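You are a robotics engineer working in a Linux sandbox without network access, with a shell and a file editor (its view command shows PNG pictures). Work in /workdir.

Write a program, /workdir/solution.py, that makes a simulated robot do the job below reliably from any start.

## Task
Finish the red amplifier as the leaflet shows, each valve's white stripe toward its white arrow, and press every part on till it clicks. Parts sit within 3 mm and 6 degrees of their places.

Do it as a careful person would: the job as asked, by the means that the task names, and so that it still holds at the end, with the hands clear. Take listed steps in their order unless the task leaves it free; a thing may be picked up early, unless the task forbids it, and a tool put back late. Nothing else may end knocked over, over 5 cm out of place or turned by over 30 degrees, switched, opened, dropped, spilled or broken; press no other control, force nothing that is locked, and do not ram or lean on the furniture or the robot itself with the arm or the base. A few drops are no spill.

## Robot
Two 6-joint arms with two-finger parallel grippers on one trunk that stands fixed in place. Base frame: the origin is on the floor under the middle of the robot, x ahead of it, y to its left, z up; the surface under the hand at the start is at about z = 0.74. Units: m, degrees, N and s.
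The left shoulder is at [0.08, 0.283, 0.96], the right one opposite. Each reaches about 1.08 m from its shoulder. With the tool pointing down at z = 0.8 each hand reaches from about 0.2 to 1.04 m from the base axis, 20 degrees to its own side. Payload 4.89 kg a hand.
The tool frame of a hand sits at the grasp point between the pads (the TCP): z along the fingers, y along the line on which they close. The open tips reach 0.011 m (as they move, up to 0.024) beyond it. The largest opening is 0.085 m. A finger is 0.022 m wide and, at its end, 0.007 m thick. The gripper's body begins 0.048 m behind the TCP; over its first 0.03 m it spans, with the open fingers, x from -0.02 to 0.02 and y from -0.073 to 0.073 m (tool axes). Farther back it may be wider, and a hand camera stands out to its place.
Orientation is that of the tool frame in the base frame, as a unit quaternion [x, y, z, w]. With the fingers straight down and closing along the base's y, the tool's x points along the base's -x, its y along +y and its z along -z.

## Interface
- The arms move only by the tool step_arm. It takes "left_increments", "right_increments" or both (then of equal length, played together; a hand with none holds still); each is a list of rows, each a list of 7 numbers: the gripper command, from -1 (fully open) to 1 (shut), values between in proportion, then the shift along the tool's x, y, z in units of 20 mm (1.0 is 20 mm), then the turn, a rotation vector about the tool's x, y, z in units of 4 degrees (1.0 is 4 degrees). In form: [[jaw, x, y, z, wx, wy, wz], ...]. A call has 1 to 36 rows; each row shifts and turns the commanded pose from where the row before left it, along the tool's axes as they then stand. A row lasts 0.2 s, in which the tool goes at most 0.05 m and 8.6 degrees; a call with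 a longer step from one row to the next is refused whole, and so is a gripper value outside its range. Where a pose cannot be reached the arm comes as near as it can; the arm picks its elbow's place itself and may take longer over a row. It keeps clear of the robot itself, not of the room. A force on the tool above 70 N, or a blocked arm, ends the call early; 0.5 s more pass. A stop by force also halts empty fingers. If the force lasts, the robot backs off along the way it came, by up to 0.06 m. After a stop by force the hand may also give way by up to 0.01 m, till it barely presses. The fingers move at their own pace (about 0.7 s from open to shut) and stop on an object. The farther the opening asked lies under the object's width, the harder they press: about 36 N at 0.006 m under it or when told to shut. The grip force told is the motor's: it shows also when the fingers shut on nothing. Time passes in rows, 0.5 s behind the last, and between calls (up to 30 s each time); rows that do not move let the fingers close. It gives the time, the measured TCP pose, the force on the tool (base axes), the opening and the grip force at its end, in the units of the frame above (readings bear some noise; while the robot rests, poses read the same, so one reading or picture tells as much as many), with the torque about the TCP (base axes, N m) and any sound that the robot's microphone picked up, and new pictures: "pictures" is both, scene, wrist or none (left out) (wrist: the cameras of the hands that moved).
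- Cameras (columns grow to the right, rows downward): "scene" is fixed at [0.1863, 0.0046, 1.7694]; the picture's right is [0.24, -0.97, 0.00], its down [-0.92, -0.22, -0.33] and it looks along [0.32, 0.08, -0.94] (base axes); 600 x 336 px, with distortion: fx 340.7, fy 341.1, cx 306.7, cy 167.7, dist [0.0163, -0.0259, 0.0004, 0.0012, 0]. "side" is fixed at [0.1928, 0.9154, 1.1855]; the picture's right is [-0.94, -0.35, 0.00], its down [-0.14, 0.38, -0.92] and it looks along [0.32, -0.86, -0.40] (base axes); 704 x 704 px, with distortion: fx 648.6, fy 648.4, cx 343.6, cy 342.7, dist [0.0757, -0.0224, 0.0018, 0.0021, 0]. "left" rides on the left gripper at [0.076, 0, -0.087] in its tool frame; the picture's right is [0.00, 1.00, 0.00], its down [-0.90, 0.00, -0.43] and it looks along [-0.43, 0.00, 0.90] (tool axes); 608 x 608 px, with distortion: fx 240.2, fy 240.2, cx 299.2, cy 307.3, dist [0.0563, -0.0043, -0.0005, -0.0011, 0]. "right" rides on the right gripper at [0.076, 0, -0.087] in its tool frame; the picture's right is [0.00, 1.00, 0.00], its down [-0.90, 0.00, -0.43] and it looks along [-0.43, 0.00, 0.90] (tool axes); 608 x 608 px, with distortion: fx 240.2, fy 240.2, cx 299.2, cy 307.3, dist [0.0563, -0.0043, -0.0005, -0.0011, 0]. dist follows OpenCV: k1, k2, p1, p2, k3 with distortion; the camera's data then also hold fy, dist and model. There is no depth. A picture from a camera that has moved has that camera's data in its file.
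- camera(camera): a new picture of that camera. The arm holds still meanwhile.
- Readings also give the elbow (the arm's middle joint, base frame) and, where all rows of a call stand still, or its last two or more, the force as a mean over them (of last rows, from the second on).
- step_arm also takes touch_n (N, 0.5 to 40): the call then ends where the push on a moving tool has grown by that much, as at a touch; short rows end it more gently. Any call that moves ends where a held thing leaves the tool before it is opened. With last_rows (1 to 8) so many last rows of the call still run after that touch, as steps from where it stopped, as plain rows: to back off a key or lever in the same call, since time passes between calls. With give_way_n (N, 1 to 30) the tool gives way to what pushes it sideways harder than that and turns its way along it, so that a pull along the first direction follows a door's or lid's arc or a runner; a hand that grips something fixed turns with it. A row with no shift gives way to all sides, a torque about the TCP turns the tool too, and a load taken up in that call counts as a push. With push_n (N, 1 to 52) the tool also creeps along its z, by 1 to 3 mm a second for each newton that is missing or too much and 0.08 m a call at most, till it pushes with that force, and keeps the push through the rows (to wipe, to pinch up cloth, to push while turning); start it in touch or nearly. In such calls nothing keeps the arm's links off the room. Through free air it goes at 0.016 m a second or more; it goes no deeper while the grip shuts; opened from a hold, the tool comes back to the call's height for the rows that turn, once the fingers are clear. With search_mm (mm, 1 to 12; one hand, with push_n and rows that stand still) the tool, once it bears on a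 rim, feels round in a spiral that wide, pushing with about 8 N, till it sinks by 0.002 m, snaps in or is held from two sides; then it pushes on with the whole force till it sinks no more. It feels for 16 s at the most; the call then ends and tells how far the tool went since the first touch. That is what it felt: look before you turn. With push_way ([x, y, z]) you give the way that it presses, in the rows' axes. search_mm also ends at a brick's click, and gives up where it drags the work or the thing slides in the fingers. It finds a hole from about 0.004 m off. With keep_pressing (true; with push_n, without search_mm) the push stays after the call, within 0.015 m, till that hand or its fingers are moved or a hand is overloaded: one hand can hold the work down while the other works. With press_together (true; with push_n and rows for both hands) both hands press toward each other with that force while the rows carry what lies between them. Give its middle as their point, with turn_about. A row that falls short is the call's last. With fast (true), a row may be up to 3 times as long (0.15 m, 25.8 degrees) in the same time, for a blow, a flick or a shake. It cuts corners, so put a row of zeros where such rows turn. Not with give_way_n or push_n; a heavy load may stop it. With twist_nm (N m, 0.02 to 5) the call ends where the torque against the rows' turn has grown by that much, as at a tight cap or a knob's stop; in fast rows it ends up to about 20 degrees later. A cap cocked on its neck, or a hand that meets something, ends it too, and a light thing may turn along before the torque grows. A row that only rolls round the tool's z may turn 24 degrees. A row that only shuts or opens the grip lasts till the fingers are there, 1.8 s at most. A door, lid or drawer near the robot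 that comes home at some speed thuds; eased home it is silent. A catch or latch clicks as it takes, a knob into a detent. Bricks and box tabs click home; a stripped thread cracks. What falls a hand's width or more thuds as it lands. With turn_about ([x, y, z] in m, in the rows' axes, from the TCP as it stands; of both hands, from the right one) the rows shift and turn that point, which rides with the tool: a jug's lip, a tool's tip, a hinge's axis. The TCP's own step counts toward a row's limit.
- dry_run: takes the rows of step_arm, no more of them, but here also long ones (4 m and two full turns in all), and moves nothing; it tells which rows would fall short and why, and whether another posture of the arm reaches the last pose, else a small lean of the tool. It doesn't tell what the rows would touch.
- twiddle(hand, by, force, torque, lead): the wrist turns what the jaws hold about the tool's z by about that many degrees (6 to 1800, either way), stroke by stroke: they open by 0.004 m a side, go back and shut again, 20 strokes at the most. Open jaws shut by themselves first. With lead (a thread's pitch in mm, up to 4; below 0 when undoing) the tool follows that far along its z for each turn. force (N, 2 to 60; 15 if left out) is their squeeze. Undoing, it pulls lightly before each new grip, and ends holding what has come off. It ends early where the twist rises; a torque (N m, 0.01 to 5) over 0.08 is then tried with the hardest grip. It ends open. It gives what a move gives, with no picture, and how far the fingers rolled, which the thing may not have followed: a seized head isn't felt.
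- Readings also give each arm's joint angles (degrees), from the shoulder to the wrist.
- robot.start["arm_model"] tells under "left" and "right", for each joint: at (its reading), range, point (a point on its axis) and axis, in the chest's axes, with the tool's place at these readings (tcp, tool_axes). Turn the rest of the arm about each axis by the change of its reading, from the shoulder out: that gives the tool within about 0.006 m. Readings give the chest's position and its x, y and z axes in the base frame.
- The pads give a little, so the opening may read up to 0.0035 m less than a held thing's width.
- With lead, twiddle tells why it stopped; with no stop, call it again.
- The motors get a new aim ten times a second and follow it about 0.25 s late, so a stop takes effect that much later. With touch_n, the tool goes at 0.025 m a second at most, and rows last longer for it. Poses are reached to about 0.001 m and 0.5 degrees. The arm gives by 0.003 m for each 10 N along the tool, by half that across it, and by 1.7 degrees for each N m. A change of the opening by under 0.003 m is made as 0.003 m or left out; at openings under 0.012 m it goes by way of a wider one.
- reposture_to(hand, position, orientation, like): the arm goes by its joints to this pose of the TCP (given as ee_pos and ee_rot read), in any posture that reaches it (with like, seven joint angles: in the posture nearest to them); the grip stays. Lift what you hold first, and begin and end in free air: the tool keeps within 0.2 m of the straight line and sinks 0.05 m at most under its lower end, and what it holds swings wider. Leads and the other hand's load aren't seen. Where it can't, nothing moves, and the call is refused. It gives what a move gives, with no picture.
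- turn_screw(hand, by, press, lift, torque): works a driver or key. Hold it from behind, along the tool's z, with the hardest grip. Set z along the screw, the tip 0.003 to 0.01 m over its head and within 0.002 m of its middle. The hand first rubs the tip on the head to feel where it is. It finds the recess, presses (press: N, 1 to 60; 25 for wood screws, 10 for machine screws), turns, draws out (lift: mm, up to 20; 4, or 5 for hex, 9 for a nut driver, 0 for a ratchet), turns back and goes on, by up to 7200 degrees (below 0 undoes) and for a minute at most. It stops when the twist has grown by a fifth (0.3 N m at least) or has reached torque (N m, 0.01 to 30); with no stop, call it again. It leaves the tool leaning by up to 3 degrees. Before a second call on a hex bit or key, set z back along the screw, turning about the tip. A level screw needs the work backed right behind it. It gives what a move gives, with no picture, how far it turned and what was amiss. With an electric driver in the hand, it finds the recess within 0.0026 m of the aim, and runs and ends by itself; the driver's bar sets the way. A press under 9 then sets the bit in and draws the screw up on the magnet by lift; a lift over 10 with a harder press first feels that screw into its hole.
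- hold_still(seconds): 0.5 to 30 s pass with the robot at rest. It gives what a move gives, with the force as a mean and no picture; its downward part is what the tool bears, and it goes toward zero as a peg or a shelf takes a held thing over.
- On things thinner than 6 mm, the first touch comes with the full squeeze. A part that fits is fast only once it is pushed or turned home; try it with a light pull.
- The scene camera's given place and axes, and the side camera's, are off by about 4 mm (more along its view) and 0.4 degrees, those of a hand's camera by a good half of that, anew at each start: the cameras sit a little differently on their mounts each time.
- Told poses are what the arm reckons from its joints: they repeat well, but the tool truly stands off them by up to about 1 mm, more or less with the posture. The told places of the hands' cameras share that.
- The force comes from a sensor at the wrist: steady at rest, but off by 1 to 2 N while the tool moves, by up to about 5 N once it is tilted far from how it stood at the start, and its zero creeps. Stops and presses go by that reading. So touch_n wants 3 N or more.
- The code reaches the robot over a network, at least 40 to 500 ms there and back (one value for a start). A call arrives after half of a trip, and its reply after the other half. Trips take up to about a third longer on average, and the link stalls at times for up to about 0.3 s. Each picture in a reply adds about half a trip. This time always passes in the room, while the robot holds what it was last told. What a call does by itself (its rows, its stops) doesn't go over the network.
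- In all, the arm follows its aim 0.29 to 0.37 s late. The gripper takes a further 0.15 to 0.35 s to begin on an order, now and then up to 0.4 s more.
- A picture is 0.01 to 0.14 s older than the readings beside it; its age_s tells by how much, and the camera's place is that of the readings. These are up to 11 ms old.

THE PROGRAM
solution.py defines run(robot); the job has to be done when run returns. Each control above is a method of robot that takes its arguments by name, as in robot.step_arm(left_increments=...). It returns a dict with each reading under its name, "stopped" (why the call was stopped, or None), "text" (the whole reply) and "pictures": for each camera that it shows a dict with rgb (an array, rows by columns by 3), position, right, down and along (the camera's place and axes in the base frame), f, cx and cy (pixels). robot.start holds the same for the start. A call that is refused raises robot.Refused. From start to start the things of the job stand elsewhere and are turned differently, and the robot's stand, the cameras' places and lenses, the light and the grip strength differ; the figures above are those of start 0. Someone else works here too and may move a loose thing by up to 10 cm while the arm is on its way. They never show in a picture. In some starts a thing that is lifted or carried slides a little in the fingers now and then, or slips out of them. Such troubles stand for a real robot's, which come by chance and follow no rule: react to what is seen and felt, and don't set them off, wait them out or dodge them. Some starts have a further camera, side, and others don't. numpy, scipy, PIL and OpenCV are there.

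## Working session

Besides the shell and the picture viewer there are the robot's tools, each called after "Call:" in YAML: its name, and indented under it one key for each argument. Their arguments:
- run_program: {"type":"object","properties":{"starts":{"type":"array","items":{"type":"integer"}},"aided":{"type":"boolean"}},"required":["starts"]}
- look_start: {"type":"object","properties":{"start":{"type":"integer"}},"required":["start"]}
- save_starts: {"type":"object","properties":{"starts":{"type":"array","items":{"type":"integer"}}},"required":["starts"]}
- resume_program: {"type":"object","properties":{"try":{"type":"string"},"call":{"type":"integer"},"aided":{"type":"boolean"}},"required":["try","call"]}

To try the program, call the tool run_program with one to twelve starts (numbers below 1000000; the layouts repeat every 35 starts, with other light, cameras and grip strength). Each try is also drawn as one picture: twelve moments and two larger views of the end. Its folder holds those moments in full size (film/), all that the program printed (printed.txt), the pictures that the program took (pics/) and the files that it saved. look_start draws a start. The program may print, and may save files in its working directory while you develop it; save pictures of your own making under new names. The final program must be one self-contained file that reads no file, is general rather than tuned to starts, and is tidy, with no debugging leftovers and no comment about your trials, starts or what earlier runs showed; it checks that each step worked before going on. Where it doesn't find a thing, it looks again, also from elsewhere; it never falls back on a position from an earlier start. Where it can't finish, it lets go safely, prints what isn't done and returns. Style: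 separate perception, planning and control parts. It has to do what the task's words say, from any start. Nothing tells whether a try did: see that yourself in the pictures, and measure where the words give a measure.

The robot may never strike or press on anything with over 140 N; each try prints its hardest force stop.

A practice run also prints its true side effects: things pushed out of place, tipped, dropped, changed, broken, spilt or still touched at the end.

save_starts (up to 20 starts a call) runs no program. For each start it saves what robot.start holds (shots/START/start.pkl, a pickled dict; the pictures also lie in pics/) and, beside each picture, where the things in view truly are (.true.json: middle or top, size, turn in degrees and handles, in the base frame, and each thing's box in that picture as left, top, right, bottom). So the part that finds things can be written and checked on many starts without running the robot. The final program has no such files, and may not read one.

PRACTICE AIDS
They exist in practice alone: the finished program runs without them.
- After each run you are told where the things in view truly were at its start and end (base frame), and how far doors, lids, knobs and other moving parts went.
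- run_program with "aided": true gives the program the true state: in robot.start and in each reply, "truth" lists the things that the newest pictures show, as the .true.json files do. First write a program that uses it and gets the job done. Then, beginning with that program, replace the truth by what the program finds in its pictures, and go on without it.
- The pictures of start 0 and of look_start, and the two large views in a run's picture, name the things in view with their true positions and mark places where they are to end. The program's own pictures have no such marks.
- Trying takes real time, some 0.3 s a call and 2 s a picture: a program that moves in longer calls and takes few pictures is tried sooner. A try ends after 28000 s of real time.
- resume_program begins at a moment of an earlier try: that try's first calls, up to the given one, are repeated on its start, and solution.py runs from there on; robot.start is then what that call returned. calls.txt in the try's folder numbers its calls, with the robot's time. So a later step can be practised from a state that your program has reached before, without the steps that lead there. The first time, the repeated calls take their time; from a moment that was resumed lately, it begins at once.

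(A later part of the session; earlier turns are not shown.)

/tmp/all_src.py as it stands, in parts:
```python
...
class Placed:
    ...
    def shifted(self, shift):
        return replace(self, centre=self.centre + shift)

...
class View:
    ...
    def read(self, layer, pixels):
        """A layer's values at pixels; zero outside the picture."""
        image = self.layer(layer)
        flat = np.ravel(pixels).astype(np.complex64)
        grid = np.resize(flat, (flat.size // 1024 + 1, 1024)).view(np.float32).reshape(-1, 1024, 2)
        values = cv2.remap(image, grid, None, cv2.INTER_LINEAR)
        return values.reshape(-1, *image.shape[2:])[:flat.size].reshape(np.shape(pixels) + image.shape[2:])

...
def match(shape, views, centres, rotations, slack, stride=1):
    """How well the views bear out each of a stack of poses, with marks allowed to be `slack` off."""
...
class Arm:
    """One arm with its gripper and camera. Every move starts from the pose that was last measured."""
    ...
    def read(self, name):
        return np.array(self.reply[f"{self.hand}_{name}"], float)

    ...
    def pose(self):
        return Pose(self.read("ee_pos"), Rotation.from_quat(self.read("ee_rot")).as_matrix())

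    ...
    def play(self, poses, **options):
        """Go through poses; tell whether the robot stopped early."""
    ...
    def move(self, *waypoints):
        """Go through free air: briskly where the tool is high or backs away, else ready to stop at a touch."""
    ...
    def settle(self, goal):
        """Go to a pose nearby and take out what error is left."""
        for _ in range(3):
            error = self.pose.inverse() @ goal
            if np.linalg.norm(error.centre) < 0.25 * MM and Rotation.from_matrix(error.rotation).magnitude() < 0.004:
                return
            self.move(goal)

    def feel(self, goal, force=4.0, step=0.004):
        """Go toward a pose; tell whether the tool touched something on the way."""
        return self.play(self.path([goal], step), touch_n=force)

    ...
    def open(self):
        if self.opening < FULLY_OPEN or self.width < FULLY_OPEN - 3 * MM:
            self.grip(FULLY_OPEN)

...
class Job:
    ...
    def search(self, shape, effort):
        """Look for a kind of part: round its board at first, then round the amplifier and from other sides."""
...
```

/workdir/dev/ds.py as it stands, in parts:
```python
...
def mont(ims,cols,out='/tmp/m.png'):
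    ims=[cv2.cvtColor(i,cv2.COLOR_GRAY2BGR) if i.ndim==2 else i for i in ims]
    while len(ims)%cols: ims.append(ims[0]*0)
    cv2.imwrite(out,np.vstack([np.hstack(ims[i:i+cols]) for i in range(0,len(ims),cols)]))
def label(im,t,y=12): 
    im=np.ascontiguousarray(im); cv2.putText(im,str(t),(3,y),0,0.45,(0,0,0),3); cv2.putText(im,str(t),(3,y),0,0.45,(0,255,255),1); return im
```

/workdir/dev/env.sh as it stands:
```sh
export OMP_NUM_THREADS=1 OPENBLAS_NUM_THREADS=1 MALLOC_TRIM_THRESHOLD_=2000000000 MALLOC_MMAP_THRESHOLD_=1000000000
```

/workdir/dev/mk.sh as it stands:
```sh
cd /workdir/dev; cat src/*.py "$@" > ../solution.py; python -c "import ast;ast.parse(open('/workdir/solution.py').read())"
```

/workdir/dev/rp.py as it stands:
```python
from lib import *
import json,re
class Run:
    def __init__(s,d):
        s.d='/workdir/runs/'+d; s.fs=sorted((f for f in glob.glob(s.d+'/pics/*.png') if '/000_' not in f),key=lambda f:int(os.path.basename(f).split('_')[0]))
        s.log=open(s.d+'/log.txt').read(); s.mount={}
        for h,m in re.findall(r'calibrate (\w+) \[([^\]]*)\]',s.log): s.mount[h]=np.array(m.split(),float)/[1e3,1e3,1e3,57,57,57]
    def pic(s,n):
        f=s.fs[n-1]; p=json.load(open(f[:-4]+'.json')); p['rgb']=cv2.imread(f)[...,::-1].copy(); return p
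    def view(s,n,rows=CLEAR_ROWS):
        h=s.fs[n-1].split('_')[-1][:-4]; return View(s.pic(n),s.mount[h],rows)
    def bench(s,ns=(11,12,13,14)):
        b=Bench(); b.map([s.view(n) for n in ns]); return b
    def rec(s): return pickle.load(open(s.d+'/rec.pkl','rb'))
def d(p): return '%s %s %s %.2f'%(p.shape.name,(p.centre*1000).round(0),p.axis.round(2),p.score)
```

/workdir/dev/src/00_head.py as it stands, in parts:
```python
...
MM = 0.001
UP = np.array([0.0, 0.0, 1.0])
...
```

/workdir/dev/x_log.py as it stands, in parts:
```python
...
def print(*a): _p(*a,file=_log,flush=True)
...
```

```bash
cd /workdir/dev && for n in 9 0 11 17 26 32; do echo $n $(wc -l < ../runs/026_start$n/log.txt) $(ls ../runs/026_start$n/pics | wc -l); tail -1 ../runs/026_start$n/log.txt | cut -c1-150; done; python sl.py 026_start23 | cut -c1-150 | head -120
```

```text
9 4 44
  [38-54 p14 t78] map_table 1.37 1.17 0.88 1.24 err [1.  0.9] 0.1
0 4 44
  [38-54 p14 t95] map_table 1.52 1.30 1.25 1.32 err [ 0.3 -0.4] 0.1
11 4 44
  [38-54 p14 t83] map_table 1.29 1.18 1.02 1.48 err [-0.1 -0.1] -0.1
17 4 44
  [38-54 p14 t78] map_table 1.40 1.07 0.96 1.49 err [-1.1  0.6] 0.4
26 4 44
  [38-54 p14 t80] map_table 1.44 1.21 1.07 1.39 err [-0.5  0.3] 0.3
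32 4 44
  [38-54 p14 t86] map_table 1.54 1.13 1.14 1.53 err [ 0.1 -1.2] 0.4
== 026_start23
 [0-42 p10 t63] map_table 1.21 1.29 0.78 1.34 err [1.1 -1.8] -0.3
 ! call 178 None stopped in row 15 (right hand): the force on the tool changed by as much as was asked; the commanded pose now lies on the row's li
 feel 36 True [1.2 -0.1 18. ] [-1. 0. 1.]
 [173-179 p37 t487] press_home False
 [179-185 p37 t499] is_fast True [-1.8 -0.4 -0.4]
 feel 36 False [-0.4 0.2 17.4] [-6. 7. 34.]
 [236-243 p46 t640] press_home False
 [243-249 p46 t653] is_fast True [0.1 0.3 -0.8]
 [260-272 p49 t721] pick left grasp w71 o85 m11.5 LOOSE axis [0. -0. -1.] width 70.7
 [272-277 p49 t737] put_down tall valve [515.1 265.1 750.6] [-0.87 0.49 0. ] 0.30
 [368-380 p65 t991] pick left grasp w50 o66 m11.7 LOOSE axis [-0. 0. -1.] width 50.0
 [380-386 p65 t1009] put_down short shield [514.9 265.7 756.2] [-0.87 0.49 0. ] 0.30
 ! call 546 None stopped in row 9 (right hand): the force on the tool changed by as much as was asked; the commanded pose now lies on the row's lin
 ! call 553 None stopped in row 16 (right hand): the force on the tool changed by as much as was asked; the commanded pose now lies on the row's li
 feel 36 True [0.9 -0.5 18. ] [-1. -1. 1.]
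 [548-554 p91 t1394] press_home False
 [554-559 p91 t1405] is_fast False [-0.6 -1.2 -0.8]
 [532-559 p91 t1405] fit False left tall shield
 [720-730 p123 t1764] look_closely right tone knob [453. -292.3 751.2] [-0.01 0.31 0.95] 0.39 err [-0. -0.3 -2.8] tilt 34 yaw -15.0
 [755-755 p128 t1814] hand_over None None
 [755-763 p128 t1841] put_down tone knob [515. 264.4 749.9] [0. 0. 1.] 0.30
Setback: the jack adapter did not go in.
      pecks 18
 [936-941 p143 t2165] put_down jack adapter [514.4 265.7 766.6] [-0. -0.01 1. ] 0.30
 [935-944 p143 t2174] recover 
 [944-960 p147 t2197] map_table 1.09 1.19 0.89 1.37 err [0.6 -0.9] -0.3
 [960-972 p151 t2219] search jack adapter 0 jack adapter 0.12
 [972-982 p154 t2248] look_closely right NOT jack adapter [386.5 -371.1 753. ] [-0.99 0.03 0.14] 0.12 err [-126.5 -637.1 -14. ] tilt 0 yaw -108.0
 [982-991 p157 t2271] look_closely right NOT jack adapter [386.1 -418.6 746.9] [-1. 0.06 -0.05] 0.08 err [-126.9 -684.6 -20.1] tilt 0 yaw -108.0
 [991-1004 p161 t2292] search jack adapter 1 jack adapter 0.15
 [1004-1013 p164 t2324] look_closely right NOT jack adapter [386.3 -369.5 756.6] [-0.99 0.13 0.04] 0.15 err [-126.7 -635.5 -10.4] tilt 0 yaw -108.0
 [1013-1024 p167 t2358] look_closely right NOT jack adapter [243. -177.2 746.6] [-0.11 -0.99 -0.06] 0.09 err [-270. -443.2 -20.4] tilt 0 yaw -108.0
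 [1024-1033 p170 t2382] look_closely right NOT jack adapter [362.7 -329.7 745.6] [0.08 1. -0.01] 0.03 err [-150.3 -595.7 -21.4] tilt 0 yaw -108.0
 [1033-1046 p174 t2403] search jack adapter 2 
 [1046-1060 p178 t2433] search jack adapter 3 jack adapter 0.17
 [1060-1071 p181 t2473] look_closely left NOT jack adapter [354.4 146.7 755.3] [0.09 0.98 -0.18] 0.17 err [-158.6 -119.3 -11.7] tilt 0 yaw -108.0
 [1071-1084 p185 t2508] search jack adapter 4 jack adapter 0.10
 [1084-1096 p188 t2545] look_closely left NOT jack adapter [377.1 41.7 758.1] [-0.99 0.14 0.04] 0.10 err [-135.9 -224.3 -8.9] tilt 0 yaw -108.0
 [1096-1109 p192 t2567] search jack adapter 5 jack adapter 0.10
Setback: no jack adapter was found.
 [1109-1111 p192 t2602] recover 
 [1111-1125 p196 t2620] map_table 1.10 1.18 0.93 1.40 err [0.3 -1.1] -0.3
 [1125-1137 p200 t2642] search jack adapter 0 jack adapter 0.11
 [1137-1147 p203 t2670] look_closely right NOT jack adapter [386.1 -417.4 751.2] [-0.98 0.13 0.15] 0.11 err [-126.9 -683.4 -15.8] tilt 0 yaw -108.0
 [1147-1156 p206 t2699] look_closely right NOT jack adapter [363.4 -330.6 747.5] [0.08 1. -0.06] 0.05 err [-149.6 -596.6 -19.5] tilt 0 yaw -108.0
 [1156-1165 p209 t2721] look_closely right NOT jack adapter [386.2 -417.6 746.7] [-1. 0.04 -0.05] 0.04 err [-126.8 -683.6 -20.3] tilt 0 yaw -108.0
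 [1165-1178 p213 t2745] search jack adapter 1 
 [1178-1190 p217 t2774] search jack adapter 2 
 [1190-1204 p221 t2802] search jack adapter 3 jack adapter 0.19
 [1204-1216 p224 t2838] look_closely left NOT jack adapter [354.8 147.6 759.6] [0.08 0.98 -0.17] 0.19 err [-158.2 -118.4 -7.4] tilt 0 yaw -108.0
 [1216-1229 p228 t2867] search jack adapter 4 
 [1229-1241 p232 t2891] search jack adapter 5 jack adapter 0.17
Setback: no jack adapter was found.
 [1241-1243 p232 t2910] recover 
 [1243-1257 p236 t2926] map_table 1.09 1.17 0.91 1.36 err [0.3 -0.9] -0.2
 [1257-1269 p240 t2947] search jack adapter 0 
 [1269-1281 p244 t2969] search jack adapter 1 
 [1281-1293 p248 t2997] search jack adapter 2 
 [1293-1307 p252 t3026] search jack adapter 3 jack adapter 0.16
 [1307-1319 p255 t3062] look_closely left NOT jack adapter [354.5 146.7 757.5] [0.06 0.98 -0.18] 0.16 err [-158.5 -119.3 -9.5] tilt 0 yaw -108.0
 [1319-1332 p259 t3095] search jack adapter 4 
 [1332-1344 p263 t3134] search jack adapter 5 jack adapter 0.09
Setback: no jack adapter was found.
 [1344-1346 p263 t3159] recover 
 [1346-1360 p267 t3178] map_table 1.10 1.16 0.89 1.42 err [0.7 -1.3] -0.4
 [1360-1372 p271 t3204] search jack adapter 0 jack adapter 0.16
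 [1372-1382 p274 t3231] look_closely right NOT jack adapter [386.8 -379.3 755.8] [-0.99 -0.04 0.15] 0.16 err [-126.2 -645.3 -11.2] tilt 0 yaw -108.0
 [1382-1391 p277 t3260] look_closely right NOT jack adapter [554.5 -394.8 748. ] [-0.08 -0.99 -0.09] 0.03 err [41.5 -660.8 -19. ] tilt 0 yaw -108.0
 [1391-1400 p280 t3290] look_closely right NOT jack adapter [553.8 -329.3 750.5] [-0.1 0.99 -0.07] 0.03 err [40.8 -595.3 -16.5] tilt 0 yaw -108.0
 [1400-1413 p284 t3312] search jack adapter 1 
 [1413-1425 p288 t3340] search jack adapter 2 
 [1425-1439 p292 t3370] search jack adapter 3 jack adapter 0.08
 [1439-1451 p295 t3408] look_closely left NOT jack adapter [374.4 146.8 760.2] [0.03 0.99 -0.17] 0.08 err [-138.6 -119.2 -6.8] tilt 0 yaw -108.0
 [1451-1462 p298 t3432] look_closely left NOT jack adapter [404.9 336.2 776. ] [-0.07 -0.19 0.98] 0.07 err [-108.1 70.2 9. ] tilt 0 yaw -108.0
 [1462-1475 p302 t3465] search jack adapter 4 
 [1475-1487 p306 t3488] search jack adapter 5 jack adapter 0.09
Setback: no jack adapter was found.
 [1487-1489 p306 t3506] recover 
 [1489-1503 p310 t3525] map_table 1.09 1.16 0.91 1.37 err [0.6 -1. ] -0.3
 [1503-1515 p314 t3547] search jack adapter 0 jack adapter 0.14
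 [1515-1525 p317 t3574] look_closely right NOT jack adapter [386.8 -378.8 755.7] [-0.99 -0.03 0.14] 0.14 err [-126.2 -644.8 -11.3] tilt 0 yaw -108.0
 [1525-1538 p321 t3594] search jack adapter 1 
 [1538-1550 p325 t3621] search jack adapter 2 jack adapter 0.05
 [1550-1560 p328 t3662] look_closely right NOT jack adapter [236.5 -178.7 750.3] [0.08 -0.99 -0.13] 0.05 err [-276.5 -444.7 -16.7] tilt 0 yaw -108.0
 [1560-1575 p332 t3687] search jack adapter 3 
 [1575-1587 p336 t3726] search jack adapter 4 
 [1587-1599 p340 t3758] search jack adapter 5 jack adapter 0.10
Setback: no jack adapter was found.
 [1599-1601 p340 t3777] recover 
 [1601-1615 p344 t3796] map_table 1.09 1.18 0.91 1.36 err [0.6 -1. ] -0.3
 [1615-1627 p348 t3817] search jack adapter 0 jack adapter 0.12
 [1627-1637 p351 t3842] look_closely right NOT jack adapter [386.1 -418.4 749.1] [-0.98 0.12 0.14] 0.12 err [-126.9 -684.4 -17.9] tilt 0 yaw -108.0
 [1637-1646 p354 t3868] look_closely right NOT jack adapter [363.3 -395.7 746.7] [0.1 -0.99 -0.03] 0.02 err [-149.7 -661.7 -20.3] tilt 0 yaw -108.0
 [1646-1659 p358 t3889] search jack adapter 1 
 [1659-1671 p362 t3918] search jack adapter 2 
 [1671-1685 p366 t3949] search jack adapter 3 jack adapter 0.12
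 [1685-1695 p369 t3988] look_closely left NOT jack adapter [238.8 171.7 744.1] [0.01 0.99 -0.11] 0.12 err [-274.2 -94.3 -22.9] tilt 0 yaw -108.0
 [1695-1706 p372 t4021] look_closely left NOT jack adapter [422.7 -108.5 783.6] [-0.91 0.39 -0.17] 0.08 err [-90.3 -374.5 16.6] tilt 0 yaw -108.0
 [1706-1719 p376 t4044] search jack adapter 4 
 [1719-1731 p380 t4069] search jack adapter 5 jack adapter 0.12
Setback: no jack adapter was found.
 [1731-1733 p380 t4086] recover 
 [1733-1747 p384 t4106] map_table 1.09 1.20 0.94 1.37 err [0.4 -0.9] -0.4
 [1747-1759 p388 t4126] search jack adapter 0 jack adapter 0.14
 [1759-1769 p391 t4154] look_closely right NOT jack adapter [386.3 -378.2 752.9] [-0.99 0.02 0.14] 0.14 err [-126.7 -644.2 -14.1] tilt 0 yaw -108.0
 [1769-1778 p394 t4188] look_closely right NOT jack adapter [554.2 -329.5 747.6] [-0.08 0.99 -0.07] 0.03 err [41.2 -595.5 -19.4] tilt 0 yaw -108.0
Setback: the left arm found no clear way.
 [1787-1790 p396 t4234] recover 
 [1790-1804 p400 t4254] map_table 1.09 1.18 0.88 1.39 err [0.2 -1.1] -0.4
 [1804-1816 p404 t4275] search jack adapter 0 jack adapter 0.12
 [1816-1826 p407 t4302] look_closely right NOT jack adapter [386.7 -379.7 754.8] [-0.99 -0.04 0.15] 0.12 err [-126.3 -645.7 -12.2] tilt 0 yaw -108.0
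 [1826-1839 p411 t4324] search jack adapter 1 jack adapter 0.14
 [1839-1849 p414 t4354] look_closely right NOT jack adapter [386.1 -369.5 758.3] [-1. 0.05 0.06] 0.14 err [-126.9 -635.5 -8.7] tilt 0 yaw -108.0
 [1849-1859 p417 t4378] look_closely right NOT jack adapter [386.8 -417.6 750. ] [-0.98 0.05 -0.18] 0.03 err [-126.2 -683.6 -17. ] tilt 0 yaw -108.0
 [1859-1872 p421 t4394] search jack adapter 2 
 [1872-1886 p425 t4415] search jack adapter 3 jack adapter 0.20
 [1886-1898 p428 t4443] look_closely left NOT jack adapter [354.7 146.7 758.1] [0.08 0.98 -0.18] 0.20 err [-158.3 -119.3 -8.9] tilt 0 yaw -108.0
 [1898-1907 p431 t4464] look_closely left NOT jack adapter [241.5 173.4 743.6] [-0.11 0.99 -0.06] 0.12 err [-271.5 -92.6 -23.4] tilt 0 yaw -108.0
 [1907-1920 p435 t4495] search jack adapter 4 
```

```bash
cd /workdir/dev && . ./env.sh && grep -n -B32 -A2 "did not go in" ../runs/026_start23/log.txt | cut -c1-170; python - <<'E'
from rp import *
r=Run('026_start23')
mont([label(cv2.imread(r.fs[n-1]),n) for n in (139,140,141,142,143,143)],3)
E
```

```text
123-  [763-776 p131 t1872] look_closely left tone knob [514.9 264.4 749. ] [0. 0. 1.] 0.54 err [-0.1 -0.6  0. ] tilt 0 yaw -35.0
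124-  [776-788 p131 t1895] pick left grasp w24 o40 m14.4 firm axis [ 0.  0. -1.] width 23.5
125-      holes 0.08 0.25
126-  [788-803 p136 t1926] inspect left tone knob [-0.5  0.  20.1] [ 0.01  0.   -1.  ] 0.10 x90 err [-0.2 -0.5 -0.1] tilt 45 yaw -8.0
127-  [807-808 p137 t1939] check_amplifier True 0.74 err [-0.7 -0.3] -0.2
128-  [810-811 p138 t1946] check_amplifier True 0.64 err [-0.3 -0.5] -0.2
129-      feel 4 True [ 0.1 -0.4  8.3] [ 1. -0.  1.]
130-      ! call 816 snap stopped in row 12 (left hand): the force on the tool changed by as much as was asked; the commanded pose now lies on the row's lin
131-      feel 30.0 True [-0.  -0.1 13.5] [-0. -1.  1.]
132-  [803-818 p138 t1960] fit True tone knob
133-The tone knob is fitted.
134-  [818-830 p141 t1980] look_closely right jack adapter [ 528.7 -361.7  779. ] [0. 0. 1.] 0.59 err [0.7 0.3 0. ] tilt 0 yaw -90.0
135-  [830-842 p141 t2004] pick right grasp w13 o29 m14.7 firm axis [ 0.  0. -1.] width 12.7
136-  [845-846 p142 t2014] check_amplifier True 0.71 err [ 0.1 -0.7] -0.4
137-  [848-849 p143 t2021] check_amplifier True 0.67 err [ 0.1 -0.6] -0.4
138-      feel 4 True [ 0.1 -0.4 26. ] [-1. -2. -1.]
139-      feel 4 True [-0.6 -0.2 26.7] [-1. -2. -0.]
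140-      feel 4 True [-0.   1.2 29.7] [-0. -2. -1.]
141-      feel 4 True [-0.5  0.5 29. ] [-0. -2. -1.]
142-      feel 4 True [ 0.5  0.3 26. ] [ 0. -2. -0.]
143-      feel 4 True [ 0.1  0.  28.6] [-0. -1. -1.]
144-      feel 4 True [-0.2  0.4 26.7] [ 0. -1. -0.]
145-      feel 4 True [ 0.4 -0.3 29.7] [-0. -2.  0.]
146-      feel 4 True [-0.9 -0.7 28.8] [-0. -2. -0.]
147-      feel 4 True [-0.  -0.1 29.9] [ 0. -2. -0.]
148-      feel 4 True [ 0.2 -0.8 29.9] [-0. -1. -0.]
149-      feel 4 True [ 0.1 -0.8 29.8] [-0. -2. -0.]
150-      feel 4 True [-0.1  0.4 29.7] [ 0. -2.  0.]
151-      feel 4 True [-0.6  0.  29.8] [ 0. -2.  0.]
152-      feel 4 True [ 0.6  0.9 27.1] [ 0. -1. -0.]
153-      feel 4 True [ 0.6 -0.  29.7] [-1. -1.  0.]
154-      feel 4 True [-0.5  0.2 28.9] [-2. -2.  0.]
155:Setback: the jack adapter did not go in.
156-      feel 4 True [-0.7  0.5  7.6] [-0. -1.  0.]
157-  [936-941 p143 t2165] put_down jack adapter [514.4 265.7 766.6] [-0.   -0.01  1.  ] 0.30
```

View /tmp/m.png

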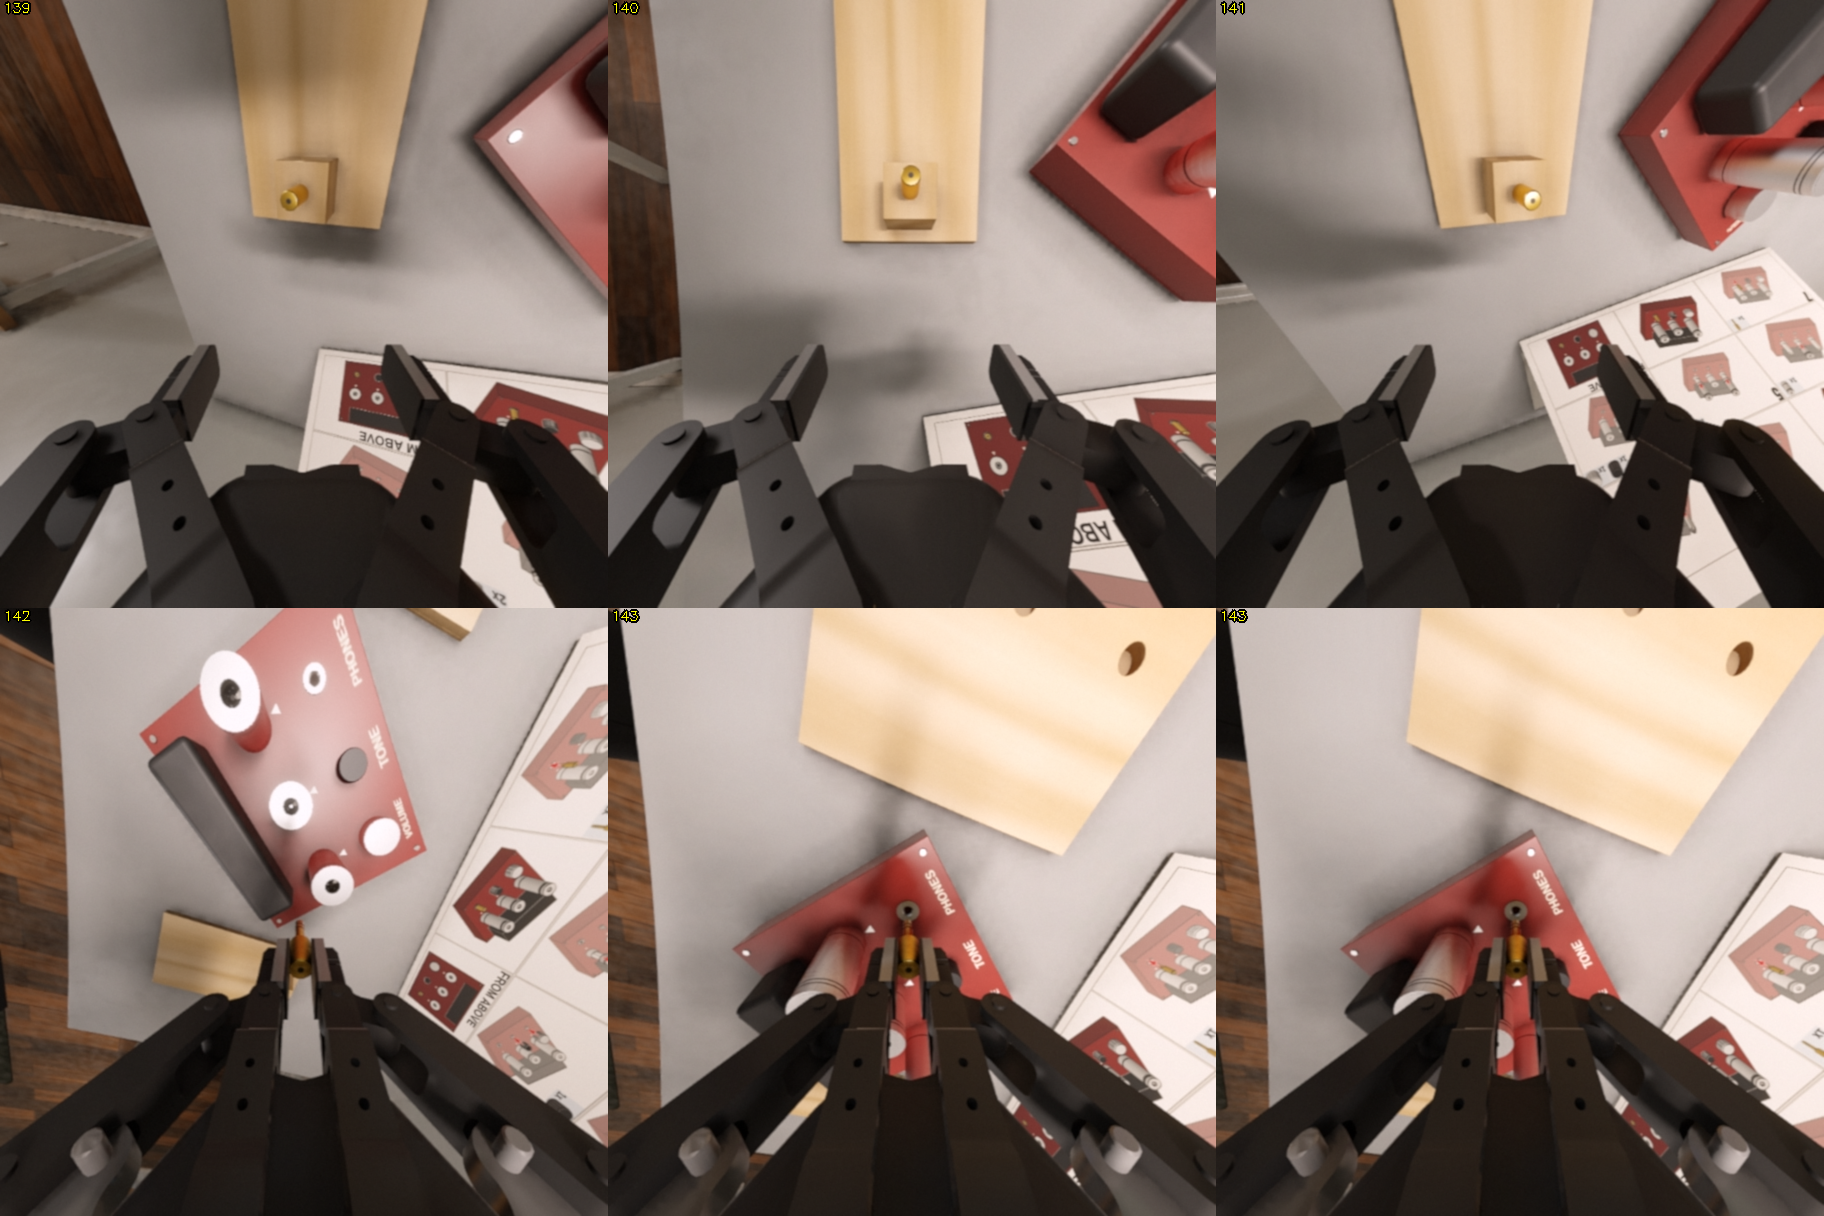

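```bash
cd /workdir/dev && . ./env.sh && cat > pk.py <<'E'
import glob,re,sys,collections
D=collections.defaultdict(list)
for pat in sys.argv[1:]:
  for f in sorted(glob.glob(f'/workdir/runs/{pat}*/log.txt')):
    z=[]; on=False
    for l in open(f):
        if 'check_amp' in l: z=[]; on=True
        m=re.search(r'feel 4 (\w+) \[([^\]]*)\]',l)
        if m and on: z.append(m[2].split()[2]+('' if m[1]=='True' else 'f'))
        if 'feel 30' in l: on=False
        m=re.match(r'The (?:first |second |left |right )?(.*) is fitted',l)
        if m: D[m[1]].append('/'.join(z))
for k,v in D.items(): print(k,' '.join(v))
E
python pk.py 02[126]; cat > x4.py <<'E'

def run(robot):
    arm=Arm(robot,'right'); arm.opening=0
    def show(tag): print(tag,((arm.pose.centre-home.centre)*1000).round(1),arm.read('ft_force').round(1),arm.reply.get('heard'),(arm.reply.get('stopped') or '')[:20])
    home=arm.pose.shifted(-0.044*UP)
    for dx,dy in [(0,0),(.6,0),(-.6,0),(0,.6),(0,-.6),(-.6,-.6),(.6,-.6),(.6,.6),(-.6,.6)]:
        h=home.shifted([dx*MM,dy*MM,0]); arm.settle(h.shifted(0.033*UP)); arm.feel(h.shifted(0.02*UP),4,0.001); show('peck %s %s'%(dx,dy)); arm.move(arm.pose.shifted(0.008*UP))
    arm.settle(home.shifted(0.033*UP)); arm.feel(home.shifted(0.02*UP),4,0.001); show('peck')
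    for f in (4,6,8,10,12):
        arm.play([arm.pose]*8,push_n=f); show('push %d'%f)
        if arm.pose.centre[2]-home.centre[2]<0.023: break
    arm.move(home.shifted(0.036*UP))
    for dx,dy in [(0,0),(2,1),(-2.5,0)]:
        h=home.shifted([dx*MM,dy*MM,0]); arm.settle(h.shifted(0.033*UP)); arm.feel(h.shifted(0.02*UP),4,0.001); show('peck %s %s'%(dx,dy))
        arm.play([arm.pose]*2,push_n=8,search_mm=4); show('search'); print(arm.reply['text'][-420:]); 
        if arm.clicks: break
        arm.move(home.shifted(0.036*UP))
E
sh mk.sh x4.py
```

```text
short valve 0.9 2. 5.1 4.6 2.1 1.4 4.8 0.8 1. 0.6 1.3
tall valve 1.3 0.6 1.5 1.5 7.1/0.7f 0.6 0.7 0.7 0.9 7./9.8/10.1/7.5/4.3 1.4 1.2 1.3f 0.6 0.7 0.7 2.1 1.4 1.1 0.9 1. 4.9
short shield 1.4f 1.8 1.3 1.1f 0.8 1.3f 1.3 1.3f 1.2 1.4 8.8/10.8/9.2/10.4/3.3
tall shield -0.1f 0.4 2.3f 5.1 1.2 1.2 1.2 0.9 5.2 9.9/11.2/11.3/10.4/0.9f 1.9 1.6 0.3f -0.4 1.3 0.5f 1.3 1.4f 1.4 1.6f 11./12.1/11.4/9.2/8.4/3.4 1.9f
volume knob 0.5 8.5 9.1 0.7f 7.4 1.2 2.3 1.2 1.7 1.f 8.5
tone knob 7.7 8.4 3.3 7.3 6.8 1.7 1.3f 7.2 8.3 -0.3f 7.7
jack adapter 18.6 18.9 19. 18.6 26.6/19.1 19.2 18.9 18.4 19. 18.6
```

Call:
resume_program:
  try: "026_start23"
  call: 849
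  aided: true

```text
start 23: the program ran to its end; ended at 2124 s after 68 calls; force stops 0; side effects: jack adapter is still touched; picture: runs/027_start23/film.png
truly, at the start (base frame, m): headphone amplifier middle [0.473, -0.121, 0.784], turned 141.0 degrees; short valve middle [0.327, 0.071, 0.75], turned 165.0 degrees; tall valve middle [0.376, 0.189, 0.75], turned 97.0 degrees; tall valve middle [0.431, 0.187, 0.775], turned 170.0 degrees; short valve shield middle [0.403, 0.049, 0.77], turned -6.0 degrees; tall valve shield middle [0.68, 0.124, 0.756], turned -7.0 degrees; tall valve shield middle [0.439, 0.073, 0.77], turned -166.0 degrees; volume knob middle [0.453, -0.414, 0.759], turned 180.0 degrees; tone knob middle [0.453, -0.292, 0.754], turned -16.0 degrees; jack adapter middle [0.528, -0.362, 0.779], turned -90.0 degrees; valve board middle [0.455, 0.105, 0.747], turned -90.0 degrees; knob board middle [0.458, -0.362, 0.761], turned -90.0 degrees; amplifier leaflet middle [0.78, -0.123, 0.873], turned -80.0 degrees; recorder case middle [0.535, 0.46, 0.749], turned -90.0 degrees; recorder foot joint middle [0.379, 0.38, 0.762], turned -90.0 degrees
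truly, at the end (base frame, m): headphone amplifier middle [0.473, -0.121, 0.784], turned 141.0 degrees; short valve middle [0.468, -0.126, 0.801], turned 140.0 degrees; tall valve middle [0.419, -0.086, 0.812], turned 142.0 degrees; tall valve middle [0.518, -0.167, 0.812], turned 139.0 degrees; short valve shield middle [0.468, -0.126, 0.808], turned 83.0 degrees; tall valve shield middle [0.518, -0.167, 0.819], turned 174.0 degrees; tall valve shield middle [0.419, -0.086, 0.819], turned 129.0 degrees; volume knob middle [0.555, -0.122, 0.794], turned 49.0 degrees; tone knob middle [0.505, -0.082, 0.794], turned -172.0 degrees; jack adapter middle [0.455, -0.042, 0.819], turned 152.0 degrees; valve board middle [0.455, 0.105, 0.747], turned -90.0 degrees; recorder head joint middle [0.38, 0.497, 0.763], turned -90.0 degrees; amplifier leaflet middle [0.78, -0.123, 0.873], turned -80.0 degrees; recorder foot joint middle [0.379, 0.38, 0.762], turned -90.0 degrees; recorder middle joint middle [0.317, 0.455, 0.76], turned -90.0 degrees; knob board middle [0.458, -0.362, 0.761], turned -90.0 degrees
peck 0 0 [ 0.   0.3 26.1] [-0.2 -1.4 -0.9] None stopped in row 10 (r
peck 0.6 0 [ 0.1  0.4 21.3] [-0.6 -0.9 -1.3] None stopped in row 14 (r
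peck -0.6 0 [-0.1  0.3 20.7] [ 0.7 -1.  -0.7] None 
peck 0 0.6 [-0.2  0.4 20.5] [-0.1 -1.6  0. ] None 
peck 0 -0.6 [ 0.   0.1 25.5] [-0.6 -1.7 -1. ] None stopped in row 11 (r
peck -0.6 -0.6 [-0.2 -0.4 19.6] [ 0.3 -0.1  1.5] None 
peck 0.6 -0.6 [ 0.  -0.1 20.2] [-0.9 -1.4 -0.2] None 
peck 0.6 0.6 [ 0.4  0.6 26.2] [ 0.  -1.8 -0.7] None stopped in row 10 (r
peck -0.6 0.6 [ 0.2  0.3 25.5] [ 0.3 -1.9 -0.7] None stopped in row 10 (r
peck [ 0.1  0.3 19.6] [-0.2 -1.7  1.1] None 
push 4 [ 0.   0.3 18.3] [-0.1 -1.1  2.4] None 
peck 0 0 [ 0.2  0.2 20.1] [-0.1 -1.4  0.1] None 
search [ 0.2  0.4 11.2] [-0.4 -1.4  0.7] None stopped in row 2 (ri
, 114.0, 136.1, 90.6, 99.3]
right_elbow: [0.1949, -0.334, 1.3539]
right joints allow a turn about the tool's z of: [70.0, -270.0]
the right tool went since the first touch: [0.0, 0.0002, -0.0061]
chest position: [0.0, 0.0, 0.9599]
chest axes: [[1.0, 0.0, 0.0], [0.0, 1.0, 0.0], [0.0, 0.0, 1.0]]
stopped in row 2 (right hand): it sank and bears again, or is held from two sides; the commanded pose is now the measured one
peck 2 1 [ 1.7  1.1 29. ] [ 0.1 -1.2 -0.1] None stopped in row 7 (ri
search [ 0.5  0.3 10.8] [-0.8 -1.4  0.3] None stopped in row 2 (ri
13.9, 136.0, 90.6, 99.3]
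right_elbow: [0.196, -0.334, 1.3529]
right joints allow a turn about the tool's z of: [70.0, -270.0]
the right tool went since the first touch: [-0.0004, -0.0001, -0.015]
chest position: [0.0, 0.0, 0.9599]
chest axes: [[1.0, 0.0, 0.0], [0.0, 1.0, 0.0], [0.0, 0.0, 1.0]]
stopped in row 2 (right hand): it sank and bears again, or is held from two sides; the commanded pose is now the measured one
peck -2.5 0 [-2.3 -0.3 28.1] [ 1.1 -0.5 -0.1] None stopped in row 9 (ri
search [-0.1  1.4 10.7] [ 0.  -0.9  1.2] None stopped in row 2 (ri
 113.3, 135.0, 91.4, 99.7]
right_elbow: [0.1967, -0.332, 1.353]
right joints allow a turn about the tool's z of: [70.0, -270.0]
the right tool went since the first touch: [0.0013, 0.001, -0.0149]
chest position: [0.0, 0.0, 0.9599]
chest axes: [[1.0, 0.0, 0.0], [0.0, 1.0, 0.0], [0.0, 0.0, 1.0]]
stopped in row 2 (right hand): it sank and bears again, or is held from two sides; the commanded pose is now the measured one
```

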